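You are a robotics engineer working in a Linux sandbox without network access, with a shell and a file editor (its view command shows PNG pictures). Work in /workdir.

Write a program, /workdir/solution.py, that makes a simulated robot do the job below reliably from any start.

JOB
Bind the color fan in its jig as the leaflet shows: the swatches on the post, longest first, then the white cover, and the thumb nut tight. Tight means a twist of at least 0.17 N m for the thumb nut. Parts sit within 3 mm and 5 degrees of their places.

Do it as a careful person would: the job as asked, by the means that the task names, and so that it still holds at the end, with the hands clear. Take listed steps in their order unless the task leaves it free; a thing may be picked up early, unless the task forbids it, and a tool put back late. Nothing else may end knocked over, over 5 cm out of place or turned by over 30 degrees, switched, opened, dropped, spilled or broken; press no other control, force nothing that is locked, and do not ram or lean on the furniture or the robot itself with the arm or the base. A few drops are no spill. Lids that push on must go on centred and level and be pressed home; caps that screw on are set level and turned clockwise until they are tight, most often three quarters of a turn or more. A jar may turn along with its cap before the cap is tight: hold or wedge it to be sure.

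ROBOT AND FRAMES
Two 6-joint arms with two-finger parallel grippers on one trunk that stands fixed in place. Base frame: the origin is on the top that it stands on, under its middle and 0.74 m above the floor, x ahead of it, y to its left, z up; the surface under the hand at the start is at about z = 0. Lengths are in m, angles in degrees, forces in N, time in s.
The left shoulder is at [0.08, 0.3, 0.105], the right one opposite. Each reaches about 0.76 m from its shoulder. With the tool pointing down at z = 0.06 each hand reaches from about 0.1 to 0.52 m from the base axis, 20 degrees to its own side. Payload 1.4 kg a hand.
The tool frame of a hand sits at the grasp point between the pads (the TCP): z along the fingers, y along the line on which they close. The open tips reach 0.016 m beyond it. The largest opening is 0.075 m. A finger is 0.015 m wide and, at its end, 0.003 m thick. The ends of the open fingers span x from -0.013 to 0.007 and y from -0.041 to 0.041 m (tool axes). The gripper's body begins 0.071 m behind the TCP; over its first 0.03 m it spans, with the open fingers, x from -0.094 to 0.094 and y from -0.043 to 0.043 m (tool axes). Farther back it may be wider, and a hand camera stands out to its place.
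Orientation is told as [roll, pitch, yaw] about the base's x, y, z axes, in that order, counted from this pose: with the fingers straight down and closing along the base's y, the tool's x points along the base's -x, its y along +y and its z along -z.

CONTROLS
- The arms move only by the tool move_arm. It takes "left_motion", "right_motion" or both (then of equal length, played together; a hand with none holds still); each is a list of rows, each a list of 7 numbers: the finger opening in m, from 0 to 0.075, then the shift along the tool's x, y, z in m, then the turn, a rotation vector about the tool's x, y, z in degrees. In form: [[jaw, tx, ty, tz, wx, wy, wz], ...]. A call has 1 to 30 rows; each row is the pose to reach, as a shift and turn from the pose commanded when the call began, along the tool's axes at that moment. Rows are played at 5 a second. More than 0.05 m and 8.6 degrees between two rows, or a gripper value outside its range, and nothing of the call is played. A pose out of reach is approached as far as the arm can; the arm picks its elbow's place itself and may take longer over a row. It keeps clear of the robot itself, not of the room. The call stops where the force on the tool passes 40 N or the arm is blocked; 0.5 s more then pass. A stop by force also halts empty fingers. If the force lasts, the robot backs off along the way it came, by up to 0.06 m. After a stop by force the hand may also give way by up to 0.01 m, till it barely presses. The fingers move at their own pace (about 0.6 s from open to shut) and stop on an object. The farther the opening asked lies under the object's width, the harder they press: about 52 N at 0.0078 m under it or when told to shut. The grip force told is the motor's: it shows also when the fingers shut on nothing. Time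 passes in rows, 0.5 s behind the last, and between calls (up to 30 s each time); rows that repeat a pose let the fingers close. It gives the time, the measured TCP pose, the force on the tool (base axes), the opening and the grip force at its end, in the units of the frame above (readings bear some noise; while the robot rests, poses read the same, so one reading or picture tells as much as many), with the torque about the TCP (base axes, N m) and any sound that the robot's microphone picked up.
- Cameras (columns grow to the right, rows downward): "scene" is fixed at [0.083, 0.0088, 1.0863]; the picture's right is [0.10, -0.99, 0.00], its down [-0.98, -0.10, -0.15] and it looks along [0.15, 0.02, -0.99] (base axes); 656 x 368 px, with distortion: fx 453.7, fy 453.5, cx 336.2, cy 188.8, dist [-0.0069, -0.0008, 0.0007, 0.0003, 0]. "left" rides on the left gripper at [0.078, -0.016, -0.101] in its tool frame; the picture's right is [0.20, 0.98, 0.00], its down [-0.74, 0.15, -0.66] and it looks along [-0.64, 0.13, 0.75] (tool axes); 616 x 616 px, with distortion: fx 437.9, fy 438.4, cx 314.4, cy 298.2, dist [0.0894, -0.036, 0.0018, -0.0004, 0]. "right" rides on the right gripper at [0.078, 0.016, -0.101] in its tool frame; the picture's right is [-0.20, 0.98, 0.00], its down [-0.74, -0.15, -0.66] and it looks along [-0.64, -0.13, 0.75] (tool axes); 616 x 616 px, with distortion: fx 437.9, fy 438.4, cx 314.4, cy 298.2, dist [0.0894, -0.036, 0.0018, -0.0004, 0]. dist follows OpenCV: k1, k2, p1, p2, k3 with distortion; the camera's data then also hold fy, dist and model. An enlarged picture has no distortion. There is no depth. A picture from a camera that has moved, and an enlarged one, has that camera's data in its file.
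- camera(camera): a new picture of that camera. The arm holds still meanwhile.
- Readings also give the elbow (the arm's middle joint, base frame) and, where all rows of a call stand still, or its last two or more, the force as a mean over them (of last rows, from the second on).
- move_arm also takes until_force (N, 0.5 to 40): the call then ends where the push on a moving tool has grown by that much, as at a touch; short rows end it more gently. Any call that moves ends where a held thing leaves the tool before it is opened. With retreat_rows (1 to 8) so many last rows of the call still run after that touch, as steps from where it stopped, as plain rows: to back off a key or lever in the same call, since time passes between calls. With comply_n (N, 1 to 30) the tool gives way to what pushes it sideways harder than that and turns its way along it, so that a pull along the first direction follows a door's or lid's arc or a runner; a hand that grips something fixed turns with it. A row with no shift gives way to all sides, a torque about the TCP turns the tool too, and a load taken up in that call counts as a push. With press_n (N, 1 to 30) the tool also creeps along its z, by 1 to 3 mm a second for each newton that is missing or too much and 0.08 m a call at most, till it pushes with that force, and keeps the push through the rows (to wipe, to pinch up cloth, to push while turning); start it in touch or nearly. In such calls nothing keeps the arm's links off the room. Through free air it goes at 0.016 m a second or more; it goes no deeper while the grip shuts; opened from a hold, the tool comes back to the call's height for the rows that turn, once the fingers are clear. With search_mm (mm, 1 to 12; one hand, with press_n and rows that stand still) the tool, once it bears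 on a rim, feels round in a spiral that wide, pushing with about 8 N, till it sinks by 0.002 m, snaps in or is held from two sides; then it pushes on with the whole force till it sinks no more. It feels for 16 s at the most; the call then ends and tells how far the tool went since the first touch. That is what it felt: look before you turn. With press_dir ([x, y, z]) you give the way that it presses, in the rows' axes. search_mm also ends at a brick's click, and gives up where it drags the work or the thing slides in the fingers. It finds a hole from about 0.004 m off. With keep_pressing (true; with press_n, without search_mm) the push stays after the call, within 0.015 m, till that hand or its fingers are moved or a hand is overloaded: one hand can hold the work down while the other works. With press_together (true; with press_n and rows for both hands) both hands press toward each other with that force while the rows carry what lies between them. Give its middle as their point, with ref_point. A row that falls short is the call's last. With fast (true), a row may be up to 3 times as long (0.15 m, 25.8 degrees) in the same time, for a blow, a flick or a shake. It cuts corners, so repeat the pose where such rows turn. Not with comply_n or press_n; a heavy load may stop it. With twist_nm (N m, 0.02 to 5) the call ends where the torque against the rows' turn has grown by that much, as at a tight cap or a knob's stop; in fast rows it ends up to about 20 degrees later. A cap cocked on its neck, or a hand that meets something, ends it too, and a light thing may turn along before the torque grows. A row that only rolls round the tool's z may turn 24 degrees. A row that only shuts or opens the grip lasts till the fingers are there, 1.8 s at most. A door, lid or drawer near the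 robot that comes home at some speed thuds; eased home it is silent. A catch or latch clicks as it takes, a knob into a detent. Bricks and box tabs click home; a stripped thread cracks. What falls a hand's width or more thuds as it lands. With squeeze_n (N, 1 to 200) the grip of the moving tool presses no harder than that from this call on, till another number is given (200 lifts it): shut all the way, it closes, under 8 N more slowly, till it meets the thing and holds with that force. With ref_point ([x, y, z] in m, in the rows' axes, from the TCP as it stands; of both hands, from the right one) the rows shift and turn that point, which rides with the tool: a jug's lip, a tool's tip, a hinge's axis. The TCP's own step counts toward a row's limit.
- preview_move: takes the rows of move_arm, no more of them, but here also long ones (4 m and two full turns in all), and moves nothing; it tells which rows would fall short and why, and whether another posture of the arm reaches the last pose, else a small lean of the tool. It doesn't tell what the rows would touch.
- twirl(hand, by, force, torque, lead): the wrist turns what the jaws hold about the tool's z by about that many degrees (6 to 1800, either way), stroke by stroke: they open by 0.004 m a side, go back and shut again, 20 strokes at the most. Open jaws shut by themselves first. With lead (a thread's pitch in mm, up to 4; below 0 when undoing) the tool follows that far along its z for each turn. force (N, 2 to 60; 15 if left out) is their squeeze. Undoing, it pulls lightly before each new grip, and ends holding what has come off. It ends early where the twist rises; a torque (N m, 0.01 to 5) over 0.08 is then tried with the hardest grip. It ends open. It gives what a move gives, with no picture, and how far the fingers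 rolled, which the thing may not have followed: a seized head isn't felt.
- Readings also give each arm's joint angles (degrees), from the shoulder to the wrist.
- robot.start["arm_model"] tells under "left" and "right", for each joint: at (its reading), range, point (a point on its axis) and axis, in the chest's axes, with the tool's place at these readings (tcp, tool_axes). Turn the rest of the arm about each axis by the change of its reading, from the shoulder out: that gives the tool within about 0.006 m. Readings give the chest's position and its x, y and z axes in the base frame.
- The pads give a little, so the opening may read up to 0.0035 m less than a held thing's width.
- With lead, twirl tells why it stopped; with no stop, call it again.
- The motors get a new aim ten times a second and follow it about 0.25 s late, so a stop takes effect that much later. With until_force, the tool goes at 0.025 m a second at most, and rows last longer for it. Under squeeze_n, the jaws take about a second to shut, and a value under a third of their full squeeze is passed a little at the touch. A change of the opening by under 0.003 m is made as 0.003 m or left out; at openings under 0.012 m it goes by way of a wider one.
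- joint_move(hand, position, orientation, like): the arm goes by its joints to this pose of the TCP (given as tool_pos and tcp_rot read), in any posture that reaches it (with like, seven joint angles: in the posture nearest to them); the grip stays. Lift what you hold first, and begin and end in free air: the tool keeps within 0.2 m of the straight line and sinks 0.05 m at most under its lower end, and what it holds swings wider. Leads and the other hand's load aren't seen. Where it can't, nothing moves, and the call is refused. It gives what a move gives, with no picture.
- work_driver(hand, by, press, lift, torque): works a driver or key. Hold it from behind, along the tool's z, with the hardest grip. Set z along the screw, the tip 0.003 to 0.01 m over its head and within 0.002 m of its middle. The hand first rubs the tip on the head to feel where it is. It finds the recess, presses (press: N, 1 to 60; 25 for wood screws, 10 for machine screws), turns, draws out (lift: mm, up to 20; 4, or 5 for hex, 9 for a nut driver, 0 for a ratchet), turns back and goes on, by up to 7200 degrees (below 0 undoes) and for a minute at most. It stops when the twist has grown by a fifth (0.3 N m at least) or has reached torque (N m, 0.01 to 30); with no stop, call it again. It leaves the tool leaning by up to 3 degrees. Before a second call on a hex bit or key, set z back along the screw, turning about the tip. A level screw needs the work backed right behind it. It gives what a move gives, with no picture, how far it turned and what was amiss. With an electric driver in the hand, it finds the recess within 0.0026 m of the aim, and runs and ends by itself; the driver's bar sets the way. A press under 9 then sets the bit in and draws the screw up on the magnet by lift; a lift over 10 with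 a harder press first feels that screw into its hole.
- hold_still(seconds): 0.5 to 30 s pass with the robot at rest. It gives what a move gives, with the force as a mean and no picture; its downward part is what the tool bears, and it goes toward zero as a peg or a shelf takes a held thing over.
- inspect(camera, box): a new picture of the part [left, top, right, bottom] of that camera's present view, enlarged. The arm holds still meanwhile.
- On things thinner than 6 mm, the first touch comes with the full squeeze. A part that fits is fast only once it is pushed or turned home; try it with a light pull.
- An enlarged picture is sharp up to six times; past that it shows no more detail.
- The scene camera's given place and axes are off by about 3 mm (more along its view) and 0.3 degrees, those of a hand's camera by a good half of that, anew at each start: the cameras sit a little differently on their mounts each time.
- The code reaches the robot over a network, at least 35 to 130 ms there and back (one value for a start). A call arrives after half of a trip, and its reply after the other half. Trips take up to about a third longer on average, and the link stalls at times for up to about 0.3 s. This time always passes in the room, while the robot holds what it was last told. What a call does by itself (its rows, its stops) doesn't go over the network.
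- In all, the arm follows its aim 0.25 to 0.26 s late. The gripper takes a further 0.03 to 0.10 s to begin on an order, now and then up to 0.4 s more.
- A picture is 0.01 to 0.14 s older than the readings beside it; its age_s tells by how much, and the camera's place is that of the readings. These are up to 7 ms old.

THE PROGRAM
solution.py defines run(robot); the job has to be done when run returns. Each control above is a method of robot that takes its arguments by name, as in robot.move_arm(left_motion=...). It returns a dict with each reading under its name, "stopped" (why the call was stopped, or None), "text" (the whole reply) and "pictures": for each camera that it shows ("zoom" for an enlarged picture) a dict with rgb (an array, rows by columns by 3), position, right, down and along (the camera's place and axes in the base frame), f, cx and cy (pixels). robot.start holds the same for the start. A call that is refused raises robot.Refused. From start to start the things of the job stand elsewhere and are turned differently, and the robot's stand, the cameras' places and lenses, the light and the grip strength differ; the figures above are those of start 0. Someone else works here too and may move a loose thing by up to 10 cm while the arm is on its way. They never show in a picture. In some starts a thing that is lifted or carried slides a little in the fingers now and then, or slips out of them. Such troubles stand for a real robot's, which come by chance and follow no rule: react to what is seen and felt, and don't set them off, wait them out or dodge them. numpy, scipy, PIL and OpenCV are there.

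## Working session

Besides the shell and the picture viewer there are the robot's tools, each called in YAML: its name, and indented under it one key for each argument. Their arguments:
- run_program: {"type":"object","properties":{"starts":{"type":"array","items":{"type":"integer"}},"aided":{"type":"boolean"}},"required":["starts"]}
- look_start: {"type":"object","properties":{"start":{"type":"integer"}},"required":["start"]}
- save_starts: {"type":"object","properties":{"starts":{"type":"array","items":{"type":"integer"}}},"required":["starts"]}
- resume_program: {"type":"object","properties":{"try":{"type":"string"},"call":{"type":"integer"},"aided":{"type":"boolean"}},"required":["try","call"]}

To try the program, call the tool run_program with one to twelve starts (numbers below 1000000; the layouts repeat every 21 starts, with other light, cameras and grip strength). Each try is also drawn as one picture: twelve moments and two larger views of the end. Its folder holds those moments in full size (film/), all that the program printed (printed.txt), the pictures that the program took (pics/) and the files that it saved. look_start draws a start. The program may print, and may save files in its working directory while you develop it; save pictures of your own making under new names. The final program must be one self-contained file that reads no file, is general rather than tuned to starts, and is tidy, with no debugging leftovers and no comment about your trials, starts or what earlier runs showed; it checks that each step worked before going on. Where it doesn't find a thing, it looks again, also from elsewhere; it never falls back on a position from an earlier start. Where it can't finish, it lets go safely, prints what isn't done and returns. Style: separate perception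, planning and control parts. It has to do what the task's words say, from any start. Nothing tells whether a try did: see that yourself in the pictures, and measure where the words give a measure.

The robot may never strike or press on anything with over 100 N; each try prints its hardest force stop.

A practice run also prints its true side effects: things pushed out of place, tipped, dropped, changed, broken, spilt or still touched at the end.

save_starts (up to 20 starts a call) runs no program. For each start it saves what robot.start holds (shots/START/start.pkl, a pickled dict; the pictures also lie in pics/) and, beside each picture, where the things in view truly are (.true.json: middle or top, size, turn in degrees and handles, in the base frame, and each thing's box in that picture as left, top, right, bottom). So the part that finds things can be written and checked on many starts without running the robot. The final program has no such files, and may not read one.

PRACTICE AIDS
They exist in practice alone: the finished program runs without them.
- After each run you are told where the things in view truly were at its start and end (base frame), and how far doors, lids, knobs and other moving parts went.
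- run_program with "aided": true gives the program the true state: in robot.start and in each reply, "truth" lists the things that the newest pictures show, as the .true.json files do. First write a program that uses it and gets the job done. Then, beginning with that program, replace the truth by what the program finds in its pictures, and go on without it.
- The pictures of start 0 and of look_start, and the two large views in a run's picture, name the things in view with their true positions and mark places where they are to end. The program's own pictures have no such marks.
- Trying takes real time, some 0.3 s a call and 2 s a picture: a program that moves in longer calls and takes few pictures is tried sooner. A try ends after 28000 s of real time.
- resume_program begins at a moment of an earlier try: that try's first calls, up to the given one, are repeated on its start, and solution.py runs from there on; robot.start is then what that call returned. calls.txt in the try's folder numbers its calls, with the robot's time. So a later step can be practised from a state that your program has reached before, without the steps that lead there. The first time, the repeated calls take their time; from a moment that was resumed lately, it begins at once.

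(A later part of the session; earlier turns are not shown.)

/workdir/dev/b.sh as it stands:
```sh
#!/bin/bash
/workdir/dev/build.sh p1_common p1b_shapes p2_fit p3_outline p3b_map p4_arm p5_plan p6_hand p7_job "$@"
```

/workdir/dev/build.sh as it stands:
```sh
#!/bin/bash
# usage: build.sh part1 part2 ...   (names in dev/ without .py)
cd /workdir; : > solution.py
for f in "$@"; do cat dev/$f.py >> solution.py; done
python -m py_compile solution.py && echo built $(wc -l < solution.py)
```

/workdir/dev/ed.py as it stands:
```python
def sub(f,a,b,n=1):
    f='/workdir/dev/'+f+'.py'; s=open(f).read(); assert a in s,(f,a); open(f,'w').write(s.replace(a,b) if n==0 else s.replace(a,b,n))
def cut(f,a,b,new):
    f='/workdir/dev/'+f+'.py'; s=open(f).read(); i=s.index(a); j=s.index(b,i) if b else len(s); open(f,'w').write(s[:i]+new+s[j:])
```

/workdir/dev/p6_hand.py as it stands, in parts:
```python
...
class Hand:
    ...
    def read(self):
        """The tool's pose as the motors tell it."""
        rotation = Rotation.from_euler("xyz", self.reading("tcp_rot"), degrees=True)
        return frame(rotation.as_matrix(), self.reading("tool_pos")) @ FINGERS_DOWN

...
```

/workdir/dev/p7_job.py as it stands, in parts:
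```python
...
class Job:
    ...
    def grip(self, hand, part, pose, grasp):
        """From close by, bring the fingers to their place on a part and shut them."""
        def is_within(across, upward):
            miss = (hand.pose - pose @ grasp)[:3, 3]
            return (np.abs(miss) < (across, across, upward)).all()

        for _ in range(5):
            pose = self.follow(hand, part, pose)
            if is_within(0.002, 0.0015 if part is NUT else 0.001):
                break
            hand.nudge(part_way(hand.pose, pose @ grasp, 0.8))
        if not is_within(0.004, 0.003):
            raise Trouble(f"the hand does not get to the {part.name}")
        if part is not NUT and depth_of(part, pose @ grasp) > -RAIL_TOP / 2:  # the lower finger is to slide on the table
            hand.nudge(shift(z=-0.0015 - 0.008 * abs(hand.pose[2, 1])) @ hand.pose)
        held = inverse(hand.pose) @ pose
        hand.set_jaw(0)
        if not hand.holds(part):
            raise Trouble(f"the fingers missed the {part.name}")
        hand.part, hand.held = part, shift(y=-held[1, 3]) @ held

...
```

```bash
cd /workdir; python - <<'E'
exec(open('/workdir/dev/ed.py').read())
sub('p7_job',"  # the lower finger is to slide on the table","  # a finger is to slide on the table")
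E
awk 'length>120 {print FILENAME": "FNR}' dev/p*_*.py
mkdir -p dev/bak51; cp dev/p*_*.py dev/bak51/
dev/b.sh dbg trace; cat dev/dbg.py; cat dev/trace.py
```

```text
built 2348
import pickle,sys,os
def draw(pic,pose,outline,reach=0.001,hidden=None,im=None,col=(0,255,0)):
    hidden=pic.hidden if hidden is None else hidden
    if im is None:
        im=pic.rgb[...,::-1].clip(0,255).astype(np.uint8).copy()
        cs,_=cv2.findContours(hidden,cv2.RETR_LIST,cv2.CHAIN_APPROX_NONE); cv2.drawContours(im,cs,-1,(255,0,255),1)
    for e in outline(inverse(pose)[:3,3],reach):
        if not len(e.points): continue
        t=trace_edges(pic,pose,e,reach,hidden)
        if t is None: continue
        P,px,n,f=t; uv=pic.pixels(carry(pose,P)); m=np.abs(((uv-px)*n).sum(1))
        for a,ok,mm in zip(uv,f,m):
            cv2.circle(im,(int(a[0]*16),int(a[1]*16)),20,col if ok and mm<1.2 else (0,0,255),-1,cv2.LINE_AA,4)
    return im
def tool_read(r,h):
    return frame(Rotation.from_euler('xyz',r[h+'_tcp_rot'],degrees=True).as_matrix(),r[h+'_tool_pos'])@FINGERS_DOWN
def sheet(ims,cols,f='/workdir/m.png',width=1850):
    h=max(i.shape[0] for i in ims);w=max(i.shape[1] for i in ims)
    W=np.zeros((h*((len(ims)+cols-1)//cols),w*cols,3),np.uint8)
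    for k,i in enumerate(ims): W[(k//cols)*h:(k//cols)*h+i.shape[0],(k%cols)*w:(k%cols)*w+i.shape[1]]=i
    if W.shape[1]>width: W=cv2.resize(W,None,fx=width/W.shape[1],fy=width/W.shape[1],interpolation=cv2.INTER_AREA)
    cv2.imwrite(f,W)
def st(pose):
    s=to_step(pose); return '[%6.2f %6.2f %6.2f | %5.2f %5.2f %5.2f]'%(*(s[:3]*1e3),*np.degrees(s[3:]))
np.set_printoptions(precision=4,suppress=True,linewidth=200)
class Spy:
    def __init__(s,robot,f='calls.log'): s.r=robot; s.start=robot.start; s.Refused=robot.Refused; s.f=open(f,'w',buffering=1); s.n=0
    def __getattr__(s,name):
        def call(**kw):
            s.n+=1; t0=__import__('time').time(); r=getattr(s.r,name)(**kw); print('%4.1f'%(__import__('time').time()-t0),end=' ',file=s.f)
            side='left' if ('left_motion' in kw or kw.get('hand')=='left') else 'right'
            if side+'_tool_pos' in r and name!='preview_move':
                m=kw.get(side+'_motion'); o={k:v for k,v in kw.items() if 'motion' not in k}
                a='' if m is None else '%dx jaw %.0f %s %s'%(len(m),m[-1][0]*1e3,(np.array(m[-1][1:4])*1e3).round(1).tolist(),np.round(m[-1][4:],1).tolist())
                print(s.n,'%.1f'%r['clock'],name,side[0],a,o or '','->',(np.array(r[side+'_tool_pos'])*1e3).round(1).tolist(),r[side+'_tcp_rot'],'F',r[side+'_force'],'T',r[side+'_wrist_torque'],'q',[r[side+'_joint angles'][i] for i in(0,1,3,4,5,6)],'%.1f'%(r[side+'_finger_gap']*1e3),r[side+'_grasp_force'],r['stopped'] or '',
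                      ' | '.join(l for l in r['text'].split('\n') if not l.startswith(('clock','left_','right_','chest','left joints','right joints','stopped'))),file=s.f)
            else: print(s.n,name,kw if name!='preview_move' else r['text'],file=s.f)
            return r
        return call


# ---- debugging hooks
import time,traceback
PICS=[]
def _wrap(cls,name,show):
    f=getattr(cls,name) if cls else globals()[name]
    def g(*a,**k):
        try: r=f(*a,**k)
        except Trouble as e: print('   !',name,e); raise
        t=show(r,*a,**k)
        if t is not None: print(t)
        return r
    if cls: setattr(cls,name,g)
    else: globals()[name]=g
def _fs(f): return '%.2f '%agreement(f)+' '.join('%s %d/%d'%(k[:2],f.found[k],f.expected[k]) for k in f.found)
def _pl(p): return '(%.0f %.0f %.1f y%.1f l%.1f)'%(*p[:3,3]*1e3,yaw_of(p),lean_of(p))
def _gd(g): R=g.pose; return 'x%.0f h%.0f p%.0f r%.0f d%.1f'%(carry(R,TIP*Z)[0]*1e3,np.degrees(np.arctan2(R[0,1],R[1,1])),-np.degrees(np.arcsin(R[2,0])),np.degrees(np.arcsin(R[2,1])),depth_of(SWATCHES[0],R)*1e3)
def _look(p,h,region=None):
    p.n=len(PICS); p.call=h.robot.n
    PICS.append(dict(call=h.robot.n,side=h.side,pose=p.pose,focal=p.focal,centre=p.centre,dist=p.dist,mount=h.mount,gap=h.gap,part=h.part and h.part.name,held=h.held,region=region,fits=[],read=h.read,aim=h.aim,stack=len(JOB[0].world.stack)))
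    cv2.imwrite('p%d.png'%p.n,p.rgb[...,::-1].astype(np.uint8),[cv2.IMWRITE_PNG_COMPRESSION,1])
def _fit(kind):
    def show(f,p,*a,**k):
        if hasattr(p,'n') and f is not None: PICS[p.n]['fits'].append((a[0].name if kind=='part' else 'jig',f.pose))
        p.last=getattr(p,'last',{}); p.last[kind]=f; LAST[kind]=(getattr(p,'n',-1),f)
    return show
LAST={}; JOB=[]
def _lf(kind): n,f=LAST[kind]; return 'p%d '%n+(_fs(f) if f is not None else 'none')
_wrap(Hand,'look',_look); _wrap(None,'measure_part',_fit('part')); _wrap(None,'measure_jig',_fit('jig'))
_wrap(Planner,'choose',lambda r,s,part:'#%d PLAN %s %s'%(JOB[0].robot.n,part.name,r and '%s %s %s'%(r.side,_gd(r.grasp),'' if r.spot is None else _pl(r.spot))))
_wrap(Map,'read_overview',lambda r,w,p:'overview %d pics jig %s leaflet %s '%(len(p),w.jig is not None and _pl(w.jig),w.leaflet is not None and _pl(w.leaflet))+' '.join(k.colour+_pl(v) for k,v in w.loose.items()))
_wrap(None,'measure_leaflet',lambda r,p:'#%d leaflet %s'%(JOB[0].robot.n,r is not None and _pl(r)))
_wrap(Map,'give_up_place',lambda r,w,part:' false lead %s %s'%(part.name,(w.false_leads[-1][1]*1e3).round()))
_wrap(Job,'search',lambda r,j,name,f:None if j.robot.n in STATES and name=='jig' or j.robot.n-max(STATES)<3 else '#%d searched %s jig %s '%(j.robot.n,name,j.world.jig is not None and _pl(j.world.jig))+' '.join(k.colour+_pl(v) for k,v in j.world.loose.items()))
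_wrap(Map,'locate_jig',lambda r,w,p:' jig p%d '%p.n+' | '.join('None' if f is None else _fs(f)+st(inverse(w.jig)@f.pose) for f in r))
_wrap(Map,'locate',lambda r,w,p,part:' locate p%d %s'%(p.n,r and _pl(r.pose)+' '+_fs(r)))
_wrap(None,'measure_nut',lambda r,p,g:'  nut p%d %s %s'%(p.n,_pl(r.pose),_fs(r)) if hasattr(p,'n') and PICS[p.n]['region'] else None)
_wrap(Hand,'learn',lambda r,h,fit,*a:LAST.update(learn=fit))
_wrap(Job,'calibrate',lambda r,j,h:' calibrated %s p%d %s %s'%(h.side,len(PICS)-1,_fs(LAST['learn']),st(inverse(j.world.jig)@LAST['learn'].pose)))
_wrap(Job,'follow',lambda r,j,h,part,pose:' follow %s tips %s %s'%(_pl(r),(carry(inverse(r)@h.pose,TIP*Z)*1e3).round(1),_lf('part')))
def _on(j,h,jig): return '%s lag %s'%(st(inverse(jig)@h.pose@h.held),((h.read-h.aim)[:3,3]*1e3).round(1))
def _vj(r,j,h,jig):
    LAST['J']=r; return ' #%d post %s held %s jig %s | %s | %s'%(j.robot.n,_on(j,h,r),(h.held[:3,3]*1e3).round(1),((inverse(j.world.jig)@r)[:3,3]*1e3).round(1),_lf('part'),_lf('jig'))
_wrap(Job,'view_jig',_vj)
_wrap(Hand,'wriggle',lambda r,h,g,rad:' #%d wriggled %s'%(h.robot.n,_on(0,h,LAST['J'])))
_wrap(Hand,'shove',lambda r,h,*w:' #%d SHOVED %s'%(h.robot.n,_on(0,h,LAST['J'])))
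_wrap(Hand,'dab',lambda r,h,g,l:' #%d dabbed %s'%(h.robot.n,_on(0,h,LAST['J'])))
_wrap(Hand,'nudge',lambda r,h,g,p=0:' #%d nudged %s'%(h.robot.n,_on(0,h,LAST['J'])) if h.part and h.height_over(LAST['J'])<0.048 else None)
_wrap(Job,'check_hold',lambda r,j,h,p,anew=False:' held %s depth %.1f %s'%(st(h.held)[:21],depth_of(h.part,inverse(h.held))*1e3,_lf('part')) if anew or LAST['part'][0]!=p.n else None)
_wrap(Job,'is_seated',lambda r,j,h,part,jig:' SEATED %s %s %s %s t=%.0f'%(r,part.name,st(inverse(LAST['jig'][1].pose@shift(z=part.seat))@LAST['part'][1].pose) if LAST['jig'][1] else 'nojig',_lf('part'),h.readings['clock']))
_wrap(Hand,'screw',lambda r,h,d,t:' #%d screw %d met %s free %s'%(h.robot.n,d,r,h.free_twists[-1:]))
_wrap(Hand,'strain',lambda r,h,d,t:' #%d STRAIN %.2f free %s'%(h.robot.n,r,h.free_twists))
_wrap(Job,'grip',lambda r,j,h,part,pose,g:' gripped z %.1f'%(h.height_over(LAST['J'])*1e3) if part is NUT and 'J' in LAST else None)
_init=Job.__init__
def _init2(s,robot): _init(s,robot); JOB.append(s)
Job.__init__=_init2
_run=run
def _state(j): return dict(world=dict(jig=j.world.jig,leaflet=j.world.leaflet,loose={k.name:v for k,v in j.world.loose.items()},rests={k.name:v for k,v in j.world.rests.items()},nut_height=j.world.nut_height,stack=[k.name for k in j.world.stack]),hands={k:dict(errors=h.arm.errors,doubt=h.arm.doubt,mount=h.mount,jaw=h.jaw,cal=h.calibrated,part=h.part and h.part.name,held=h.held) for k,h in j.hands.items()})
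def _restore(j,s):
    N={p.name:p for p in PARTS}; w=s['world']; W=j.world; W.jig,W.leaflet=w['jig'],w['leaflet']; W.loose={N[k]:v for k,v in w['loose'].items()}; W.rests={N[k]:v for k,v in w['rests'].items()}; W.stack=[N[k] for k in w['stack']]; W.nut_height=w.get('nut_height',POST_TOP)
    for k,d in s['hands'].items(): h=j.hands[k]; h.arm.errors,h.arm.doubt,h.mount,h.jaw,h.calibrated,h.part,h.held=d['errors'],d['doubt'],d['mount'],d['jaw'],d['cal'],d['part'] and N[d['part']],d['held']
STATES={}
_try=Job.try_part
def _try2(j,part): STATES[j.robot.n]=_state(j); pickle.dump(STATES,open('states.pkl','wb')); pickle.dump(PICS,open('pics.pkl','wb')); return _try(j,part)
_tt=Job.tighten
def _tt2(j,h,jig): STATES[j.robot.n]=dict(_state(j),jig=jig,aim=h.aim,side=h.side); print('TIGHTEN at',j.robot.n,_on(j,h,jig)); return _tt(j,h,jig)
Job.tighten=_tt2
Job.try_part=_try2
def run(robot):
    out=sys.stdout; sys.stdout=open('log.txt','w',buffering=1); t0=time.time()
    try: _run(Spy(robot))
    except BaseException: traceback.print_exc(file=sys.stdout)
    finally:
        pickle.dump(PICS,open('pics.pkl','wb')); pickle.dump(STATES,open('states.pkl','wb')); print('real time %.0f'%(time.time()-t0)); sys.stdout=out
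        print(''.join(l[:200] for l in open('log.txt').readlines()[-3:]))
def resume_job(robot,folder,start,call):
    S=pickle.load(open(f'/workdir/shots/{start}/start.pkl','rb')); now={k:v for k,v in robot.start.items() if k not in('pictures','arm_model')}
    R=Spy(robot); R.start=S; j=Job(R); s=pickle.load(open(f'/workdir/runs/{folder}/states.pkl','rb'))[call]; _restore(j,s)
    for h in j.hands.values(): h.readings.update(now); h.aim=h.read
    if 'left_tool_pos' not in now: h.readings.update(R.hold_still(seconds=0.5))
    for h in j.hands.values(): h.aim=h.read
    if 'aim' in s: j.hands[s['side']].aim=s['aim']
    return j,s
```

```bash
cd /workdir; cat dev/p5_plan.py
```

```text
# --------------------------------------------------------------------------------------
# Planning: grasps, places and routes
# --------------------------------------------------------------------------------------

Box = namedtuple("Box", "inverse half berth skin")  # berth: the gap that is liked round its rounded skin
Grasp = namedtuple("Grasp", "pose cost")            # the tool's pose in the part's frame
Plan = namedtuple("Plan", "side grasp spot")        # no spot: the part goes onto the post

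FOLDED = np.radians([0.0, -12, 112, 78, 90, 0])
PARKED = FOLDED + np.radians([-90, 0, 0, 0, 0, 0])
REACHING = np.radians([0.0, 10, 88, 80, 90, 0])     # here a swatch in the hand can swing past the arm's base
OUTWARD = np.radians(-40)                           # beyond this bearing the room is unknown: swing folded
INWARD = np.radians(35)                             # beyond this one the folded arm nears the trunk
HOVER = 0.072                                       # the fingertips' height over the table, on the way
ABOVE_POST = POST_TOP + 0.012
LONGEST_STROKE = 180
TURNING_PITCHES = (-35, -20, 0, 20, 40)             # the hand's leans for turning a fallen nut
TURNING_BERTH = 0.02                                # leaning so far, its body comes down among the things


def lookouts(bearings, rolls, shoulder=-28, elbow=105):
    """Hands and postures from which to look round; the hand is high, and near its shoulder unless told otherwise."""
    return [(side, np.radians([bearing, shoulder, elbow, 84, 90, roll]))
            for side, bearing, roll in itertools.product(("left", "right"), bearings, rolls)]


SURVEY = lookouts((45, 0, -45), (0,))
SEARCH = lookouts((45, 0, -45), (-90, 0, 90)) + lookouts((22, -22, -67), (-90, 0, 90)) \
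    + lookouts((30, 0, -30), (-50, 0, 50), 5, 60)


def box(pose, xs, ys, zs, berth=0.003, skin=0.0):
    limits = np.array([xs, ys, zs], float)
    return Box(inverse(pose @ shift(*limits.mean(1))), np.ptp(limits, axis=1) / 2, berth, skin)


def part_box(part, pose):
    return box(pose, (-part.back, part.length - part.back), (-part.width / 2, part.width / 2), (0, part.height))


def opening_for(part):
    return part.width + 0.016


def hand_spheres(gap):
    """Rows of x, y, z and radius, in the tool's frame, that fill the hand."""
    rows = [(x, y, -0.084, 0.027) for x in (-0.076, -0.044, -0.012) for y in (-0.03, 0, 0.03)]
    rows += [(-0.044, 0, z, 0.045) for z in (-0.12, -0.16)]
    rows += [(0.085, y, -0.109, 0.028) for y in (-0.016, 0.016)] + [(0.04, 0, -0.115, 0.025)]
    for z in (0.0145, 0.011, 0.006, 0.0, -0.008, -0.018, -0.03, -0.045, -0.06):
        x0, x1, thick = (np.interp(-z, -FINGER[:, 0], FINGER[:, k]) for k in (1, 2, 3))
        for x in np.linspace(x0 + thick / 2, x1 - thick / 2, 4):
            rows += [(x, side * (gap + thick) / 2, z, thick / 2) for side in (-1, 1)]
    return np.array(rows)


def grasp_pose(x, heading, pitch, roll, depth):
    """The tool with its fingertips at x of the part, the lowest of them `depth` under it.

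    With no heading the camera is on the side of the hole; pitch lowers the camera.
    """
    rotation = turn(Z, heading) @ turn(Y, -pitch) @ turn(X, roll) @ FINGERS_DOWN
    lowest = carry(rotation, box_corners(FINGER[0, 1:3], (0,), (0,)))[:, 2].min()
    return shift(x, 0, -depth - lowest) @ rotation @ shift(z=-TIP)


def grasps_of(part, for_post, shallow=False):
    """Ways to hold a part. Those for the post keep the hole in view and the hand nearly upright.

    Shallow ones do not reach under the part. The cover needs them: its seat is just under the post's step.
    """
    if part is NUT:
        leans = [(0, 0)] if for_post else itertools.product((-25, 0, 15, 30, 40, 45), (-14, 0, 14))
        return [Grasp(grasp_pose(0, heading, pitch, roll, -part.foot), abs(pitch) / 20 + abs(roll) / 10)
                for pitch, roll in leans for heading in range(0, 360, 10)]
    pitches = np.arange(-20, 41, 10) if for_post else (-40, -35, *range(-30, 41, 10))
    places = np.arange(0, 0.056, 0.005) if for_post else np.arange(-0.010, part.length - part.back - 0.008, 0.005)
    depths = (0.0,) if shallow or (for_post and part is COVER) else (0.0025, 0.0)
    grasps = []
    for heading, pitch, roll, x, depth in itertools.product(
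            (0, 180), pitches, (0,) if for_post else (-14, 0, 14), places, depths):
        if depth or not roll:
            cost = (pitch / 25) ** 2 + abs(roll) / 5 + abs(x - (0.035 if heading else 0.015)) / 0.04
            grasps.append(Grasp(grasp_pose(x, heading, pitch, roll, depth), cost + (not depth)))
    return grasps


def fetching_grasps(part, pose):
    """Ways to hold a part only to move it.

    The hand rolls most of the way with a swatch that lies rolled, or the squeeze would stand it on its edge.
    The lower of the open fingers then comes down as far as the swatch's lower edge.
    """
    roll = 0.0 if part is NUT else np.degrees(np.arcsin(pose[2, 1]))
    slant = np.clip(roll, -10, 10)
    finger, edge = np.abs(np.sin(np.radians([roll - slant, roll]))) * (opening_for(part) + 0.006, part.width) / 2
    rolled = turn(X, -slant) @ shift(z=finger - edge)
    grasps = [Grasp(rolled @ grasp.pose, grasp.cost) for grasp in grasps_of(part, False)]
    return [grasp for grasp in grasps if abs(grasp.pose[2, 1]) < np.sin(np.radians(15))]


NUT_GRASP = grasp_pose(0, 0, 0, 0, -NUT.foot)


def across_wheel(place, pitch, depth=0.0047):
    """The pitched tool with the lowest corner of its fingertips under a level pose at the wheel's middle."""
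    return place @ grasp_pose(0.0065 * np.sin(np.radians(pitch)), 0, pitch, 0, depth)


def depth_of(part, grasp, opened_by=0.0):
    """How far the fingertips reach under a part that is held in this pose."""
    half = part.width / 2 + opened_by
    return -carry(grasp, box_corners(FINGER[0, 1:3], (-half, half), (TIP,)))[:, 2].min()


def letting_go(part, grasp):
    """The tool's pose over a part's place in which the opening fingertips stay just clear of what lies below."""
    return shift(z=max(0.0, depth_of(part, grasp, 0.011) + 0.0005)) @ grasp


def raised(angles, degrees):
    """Joint angles with the whole arm tipped up at the shoulder."""
    return angles - np.radians([0, degrees, 0, 0, 0, 0])


def distances(points, obstacle):
    """Signed distances from points to a box."""
    beyond = np.abs(carry(obstacle.inverse, points)) - obstacle.half
    return np.linalg.norm(np.maximum(beyond, 0), axis=-1) + np.minimum(beyond.max(-1), 0) - obstacle.skin


class Planner:
    """Chooses grasps and routes that keep the arms off the things on the map."""

    def __init__(self, world, arms):
        self.world, self.arms = world, arms
        self.failures = []  # parts with the plans that did not work out

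    def obstacles(self, side, without=None):
        world, origin = self.world, np.eye(4)
        boxes = [box(origin, (-2, 2), (-2, 2), (-1, 0)), box(origin, (-0.06, 0.06), (-0.06, 0.06), (0, 1))]
        for name, arm in self.arms.items():
            radius, top = (0.05, SHOULDER_HEIGHT) if name == side else (0.125, 0.4)
            boxes.append(box(shift(*arm.base), (0, 0), (0, 0), (0, top), skin=radius))
        if world.leaflet is not None:
            board = world.leaflet @ turn(Y, np.degrees(np.arctan2(*LEAFLET_TOP)))
            half = LEAFLET_WIDTH / 2
            boxes.append(box(board, (0, 0.1), (-half, half), (0, np.hypot(*LEAFLET_TOP)), 0.025))
        if world.jig is not None:
            rim = POCKET_Y + 0.007
            boxes += [box(world.jig, PLATE_X, (-PLATE_Y, PLATE_Y), (0, PLATE_TOP)),
                      box(world.jig, np.add(POCKET_X, (-0.007, 0.007)), (-rim, rim), (0, SWATCHES[0].seat))]
            boxes += [box(world.jig @ shift(*at), (-radius, radius), (-radius, radius), (0, top))
                      for at, radius, top in [(0 * Z, POST_RADIUS, POST_TOP)]
                      + [(pin, PIN_RADIUS, PIN_TOP) for pin in PINS]]
            boxes += [part_box(part, world.jig @ shift(z=part.seat)) for part in world.stack]
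        for part, pose in world.rests.items():
            for x in part.length / 2 - part.back + np.array([-RAIL_OFFSET, RAIL_OFFSET]):
                boxes.append(box(pose, (x - RAIL_WIDTH / 2, x + RAIL_WIDTH / 2), (-0.036, 0.036), (-RAIL_TOP, 0)))
        return boxes + [part_box(part, pose) for part, pose in world.loose.items() if part is not without]

    def clearances(self, side, angles, spheres, boxes):
        """The gap between the arm and each box, for each row of joint angles."""
        tools, joints = self.arms[side].posture(angles)
        shares = np.linspace(0, 1, 5)[:, None]
        forearm = joints[:, None, 2] * (1 - shares) + joints[:, None, 3] * shares
        hand = spheres[:, :3] @ tools[:, :3, :3].transpose(0, 2, 1) + tools[:, None, :3, 3]
        centres = np.concatenate([hand, forearm, joints[:, 4:5]], 1)
        radii = np.r_[spheres[:, 3], np.full(6, 0.05)]
        return np.array([(distances(centres, obstacle) - radii).min(1) for obstacle in boxes]).T

    def costs(self, side, part, tools, rise=0.015, berth=0.0):
        """How awkward it is to work at each tool pose and to rise from it; infinite where it can't be."""
        arm = self.arms[side]
        angles, room = arm.solve(tools)
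        room = np.minimum(room, arm.solve(shift(z=rise) @ tools)[1])
        costs = np.full(len(tools), np.inf)
        leeway = arm.leeway(angles)
        reached = (room > 3.5) & (leeway > 0.003)
        if reached.any():
            boxes = self.obstacles(side, part)
            spheres = np.vstack([hand_spheres(part.width), hand_spheres(opening_for(part))])
            gaps = self.clearances(side, angles[reached], spheres, boxes)
            berths = np.array([boxes[0].berth] + [max(obstacle.berth, berth) for obstacle in boxes[1:]])
            elbow = np.degrees(angles[reached, 2])
            strains = [3 - room[reached] / 4, 200 * (0.018 - leeway[reached]), (48 - elbow) / 3, (elbow - 132) / 4]
            total = 250 * np.clip(berths - gaps, 0, None).sum(1) + np.clip(strains, 0, None).sum(0)
            costs[reached] = np.where(gaps.min(1) > -0.001, total, np.inf)
        return costs

    def costs_at_post(self, side, part, grasps):
        costs = np.array([grasp.cost for grasp in grasps])
        if part is NUT:
            first, angle = self.nut_stroke(side)
            nut = self.world.loose[NUT]
            if self.world.is_on_post(NUT, nut):
                start = self.world.jig @ turn(Z, first) @ NUT_GRASP
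                costs = costs + [gap_between(start, nut @ grasp.pose)[1] / 10 for grasp in grasps]
            return costs + (LONGEST_STROKE / angle if angle >= 60 else np.inf)
        seats = np.array([self.world.jig @ shift(z=part.seat) @ letting_go(part, g.pose) for g in grasps])
        return costs + self.costs(side, part, seats, ABOVE_POST - part.seat)

    def distrust(self, side, part, grasps):
        """Further costs for grasps that are like those that have failed."""
        poses = np.array([grasp.pose for grasp in grasps])
        costs = np.zeros(len(poses))
        for failed_part, plan in self.failures:
            if failed_part is part and plan.side == side:
                unlike = (poses - plan.grasp.pose) / (0.4, 0.4, 0.4, 0.02)
                costs += np.exp(-0.5 * np.sum(unlike ** 2, (1, 2)))
        return costs

    def choose(self, part):
        """The best way to bring a part to the post: at once, or by way of a spot on the table."""
        pose = self.world.loose[part]
        if has_fallen(part, pose):
            return self.righting()
        grasps = grasps_of(part, True, self.world.is_on_post(part, pose))
        at_post = {side: self.costs_at_post(side, part, grasps) + self.distrust(side, part, grasps)
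                   for side in self.arms}
        cost, side, grasp = self.cheapest(part, pose, grasps, at_post)
        plans = [(cost, Plan(side, grasp, None))] if np.isfinite(cost) else []
        if plans and (cost < 7 or self.world.is_on_post(part, pose)):
            return plans[0][1]
        fetches = fetching_grasps(part, pose)
        tools = pose @ np.array([grasp.pose for grasp in fetches])
        at_start = {side: self.costs(side, part, tools) + self.distrust(side, part, fetches)
                    + [grasp.cost for grasp in fetches] for side in self.arms}
        for spot in self.free_spots(part):
            onward = self.cheapest(part, spot, grasps, at_post)[0]
            if np.isfinite(onward):
                cost, side, grasp = self.cheapest(part, spot, fetches, at_start, setting_down=True)
                if np.isfinite(cost):
                    plans.append((cost + onward + 3 * gap_between(pose, spot)[0], Plan(side, grasp, spot)))
                    if len(plans) >= 12:
                        break
        return min(plans, key=lambda plan: plan[0])[1] if plans else None

    def righting(self):
        """The best way to bring the fallen nut nearer to upright.

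        The hand takes it leaning one way and sets it down leaning the other way, which makes a quarter
        turn. Where the hand cannot lean enough, the nut only goes to a place where it can.
        """
        nut = self.world.loose[NUT]
        along_axis = flat(carry(nut, middle_of(NUT)), np.degrees(np.arctan2(nut[1, 2], nut[0, 2])))
        depth = 0.0047 if lean_of(nut) > 135 else 0.007
        poses = [turn(Z, spin) @ inverse(nut) @ across_wheel(along_axis @ turn(Z, yaw), pitch, depth)
                 for spin in range(0, 360, 15) for yaw in (0, 180) for pitch in TURNING_PITCHES]
        tools, grasps = nut @ np.array(poses), [Grasp(pose, 0) for pose in poses]
        plans = []
        for side in self.arms:
            place, cost = self.turning_place(side)
            costs = cost + self.costs(side, NUT, tools, berth=TURNING_BERTH) + 5 * np.abs(tools[:, 2, 1]) \
                + 3 * self.distrust(side, NUT, grasps)
            for i, pitch in itertools.product(np.flatnonzero(np.isfinite(costs)), TURNING_PITCHES):
                spot = grounded(NUT, across_wheel(place, pitch) @ inverse(grasps[i].pose))
                final = round(lean_of(at_rest(NUT, spot)))
                if -6 < lean_of(spot) - final < (16 if final else 31):
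                    plans.append((costs[i] + (final + lean_of(spot)) / 20, Plan(side, grasps[i], spot)))
        return min(plans, key=lambda plan: plan[0])[1] if plans else None

    def turning_place(self, side):
        """The best free place for the nut's wheel at which a hand can lean fully both ways, and its cost."""
        places = [shift(z=middle_of(NUT)[2]) @ spot for spot in self.free_spots(NUT)]
        if not places:
            return None, np.inf
        costs = [5 * gap_between(place, self.world.jig)[0] for place in places]
        for pitch in (min(TURNING_PITCHES), max(TURNING_PITCHES)):
            tools = np.array([across_wheel(place, pitch, 0.007) for place in places])
            costs = costs + self.costs(side, NUT, tools, berth=TURNING_BERTH)
        return places[costs.argmin()], costs.min()

    def cost_of_taking(self, part, plan):
        return self.costs(plan.side, part, [self.world.loose[part] @ plan.grasp.pose])[0]

    def cheapest(self, part, pose, grasps, other_costs, setting_down=False):
        """The hand and grasp with the least cost at `pose` and at the other end of the way."""
        best = (np.inf, None, None)
        for side, others in other_costs.items():
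            usable = [i for i in np.argsort(others)[:120] if np.isfinite(others[i])]
            if usable:
                tools = [letting_go(part, grasps[i].pose) if setting_down else grasps[i].pose for i in usable]
                costs = others[usable] + self.costs(side, part, pose @ np.array(tools))
                if costs.min() < best[0]:
                    best = (costs.min(), side, grasps[usable[costs.argmin()]])
        return best

    def free_spots(self, part):
        """Poses on the bare table between the things, those near the jig and in line with it first."""
        world = self.world
        known = [arm.base for arm in self.arms.values()] + [world.jig[:3, 3]]
        known += [pose[:3, 3] for pose in world.rests.values()]
        if world.leaflet is not None:
            known += list(carry(world.leaflet, leaflet_body()))
        hull = cv2.convexHull(np.array(known, np.float32)[:, :2].copy())
        boxes = [obstacle for side in self.arms for obstacle in self.obstacles(side, part)[1:]]
        rim = rim_of(part, 0.012)[0]
        yaws = yaw_of(world.jig) + (np.arange(0, 360, 30) if part is NUT else np.arange(-90, 91, 30))
        spots = np.array([flat((x, y, 0), yaw) for x in np.arange(0.14, 0.6, 0.03)
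                          for y in np.arange(-0.6, 0.6, 0.03) for yaw in yaws])
        outlines = rim @ spots[:, :3, :3].transpose(0, 2, 1) + spots[:, None, :3, 3] + 0.002 * Z
        free = np.min([distances(outlines, obstacle).min(1) for obstacle in boxes], 0) > 0.025
        spots = [spot for spot, outline in zip(spots[free], outlines[free])
                 if all(cv2.pointPolygonTest(hull, point[:2].tolist(), False) > 0 for point in outline[::3])]
        return sorted(spots, key=lambda spot: gap_between(spot, world.jig)[0] + gap_between(spot, world.jig)[1] / 900)

    def suits_post(self, side, part, held):
        """Whether a part can go onto the post as it now lies in the fingers."""
        grasp = inverse(held)
        if part is NUT:
            return lean_of(grasp @ FINGERS_DOWN) < 12
        return depth_of(part, grasp) < 0.009 and np.isfinite(self.costs_at_post(side, part, [Grasp(grasp, 0)])[0])

    def spots_for(self, side, part, held, near):
        """Where a hand can set down what it holds, the best first: on free spots near a pose, or where it was."""
        spots = sorted(self.free_spots(part), key=lambda spot: gap_between(spot, near)[0]) + [self.world.loose[part]]
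        costs = self.costs(side, part, np.array(spots) @ letting_go(part, inverse(held)))
        return [spots[i] for i in np.argsort(np.maximum(costs, 2), kind="stable") if np.isfinite(costs[i])]

    def jig_view(self, side, height):
        """Joint angles from which a hand's camera has the post and an end of the jig in view."""
        grasps = grasps_of(COVER, True)
        grasp = grasps[self.costs_at_post(side, COVER, grasps).argmin()]
        return self.hover(side, self.world.jig @ shift(z=POST_TOP) @ grasp.pose, height)

    def part_view(self, side, tool):
        """Joint angles over a grasp; a leaning hand is drawn back, to keep the part in its camera's view."""
        return self.hover(side, shift(*-0.04 * tool[:2, 2]) @ tool)

    def nut_stroke(self, side):
        """The longest clockwise stroke of a hand at the nut on the post: its first heading and its angle."""
        headings = np.arange(360, 0, -10)
        tools = np.array([self.world.jig @ flat(NUT.seat * Z, heading) @ NUT_GRASP for heading in headings])
        free = np.tile(self.costs(side, NUT, tools, ABOVE_POST - NUT.seat) < 1.5, 2)
        counts = [np.argmin(free[first:]) for first in range(len(headings))]
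        angle = 10 * (max(counts) - 1)
        spare = max(0, angle - LONGEST_STROKE)
        return headings[np.argmax(counts)] - spare / 2, angle - spare

    def is_roomy(self, side, angles, spheres):
        return self.clearances(side, angles, spheres, self.obstacles(side)).min() > 0.03

    def hover(self, side, tool, height=HOVER):
        """Joint angles over a tool pose; what is out of reach straight up is made up by the shoulder."""
        arm = self.arms[side]
        rise = max(height - carry(tool, TIP * Z)[2], 0.01)
        shares = np.linspace(1, 0, 6)
        angles, room = arm.solve([shift(z=share * rise) @ tool for share in shares])
        room = np.minimum(room, (np.degrees(angles[:, 2]) - STRETCHED) / 6)
        best = np.argmax(np.minimum(room, 2) + 1e-3 * shares)
        angles[best, 1] -= (1 - shares[best]) * rise / np.hypot(*(tool[:2, 3] - arm.base[:2]))
        return angles[best]

    def route(self, side, start, goal, spheres, carried=None):
        """Joint angles to pass through on the best clear way by higher postures. None if there is none."""
        boxes = self.obstacles(side, carried)
        needed = np.minimum(self.clearances(side, [start, goal], spheres, boxes).min(0) - 0.002, 0.02)
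        liked = 2.5 * np.array([obstacle.berth for obstacle in boxes])
        stops = [start, goal] + [raised(end, degrees) for end in (start, goal) for degrees in (5, 12, 25)]
        stops += [np.r_[np.clip(end[0], OUTWARD, INWARD), REACHING[1:5], end[5]] for end in (start, goal) if carried]
        first_folded = len(stops)
        stops += [raised(np.r_[bearing, FOLDED[1:5], end[5]], degrees) for end in (start, goal)
                  for bearing in (end[0], np.clip(end[0], OUTWARD, INWARD)) for degrees in (0, 20)]
        lengths = np.abs(np.array(stops)[:, None] - stops).max(2)

        def toll(a, b):
            """What a leg costs beyond its length for passing close by things; infinite if it is not clear."""
            bearings = stops[a][0], stops[b][0]
            unmapped = self.world.jig is None or min(bearings) < OUTWARD
            if unmapped and np.ptp(bearings) > 0.01 and min(a, b) < first_folded:
                return np.inf
            path = np.linspace(stops[a], stops[b], int(lengths[a, b] / 0.03) + 2)
            gaps = self.clearances(side, path, spheres, boxes)
            shortfall = np.clip(liked - gaps, 0, None).sum(1).mean()
            return 250 * shortfall * lengths[a, b] if (gaps > needed).all() else np.inf

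        queue, reached = [(0, 0, [0], True)], set()
        while queue:
            estimate, cost, way, is_tolled = heapq.heappop(queue)
            if way[-1] in reached or estimate == np.inf:
                continue
            if not is_tolled:
                extra = toll(*way[-2:])
                heapq.heappush(queue, (estimate + extra, cost + extra, way, True))
            elif way[-1] == 1:
                return [stops[i] for i in way[1:]]
            else:
                reached.add(way[-1])
                for i, further in enumerate(cost + lengths[way[-1]] + 0.1):
                    heapq.heappush(queue, (further + lengths[i, 1], further, way + [i], False))
        return None
```

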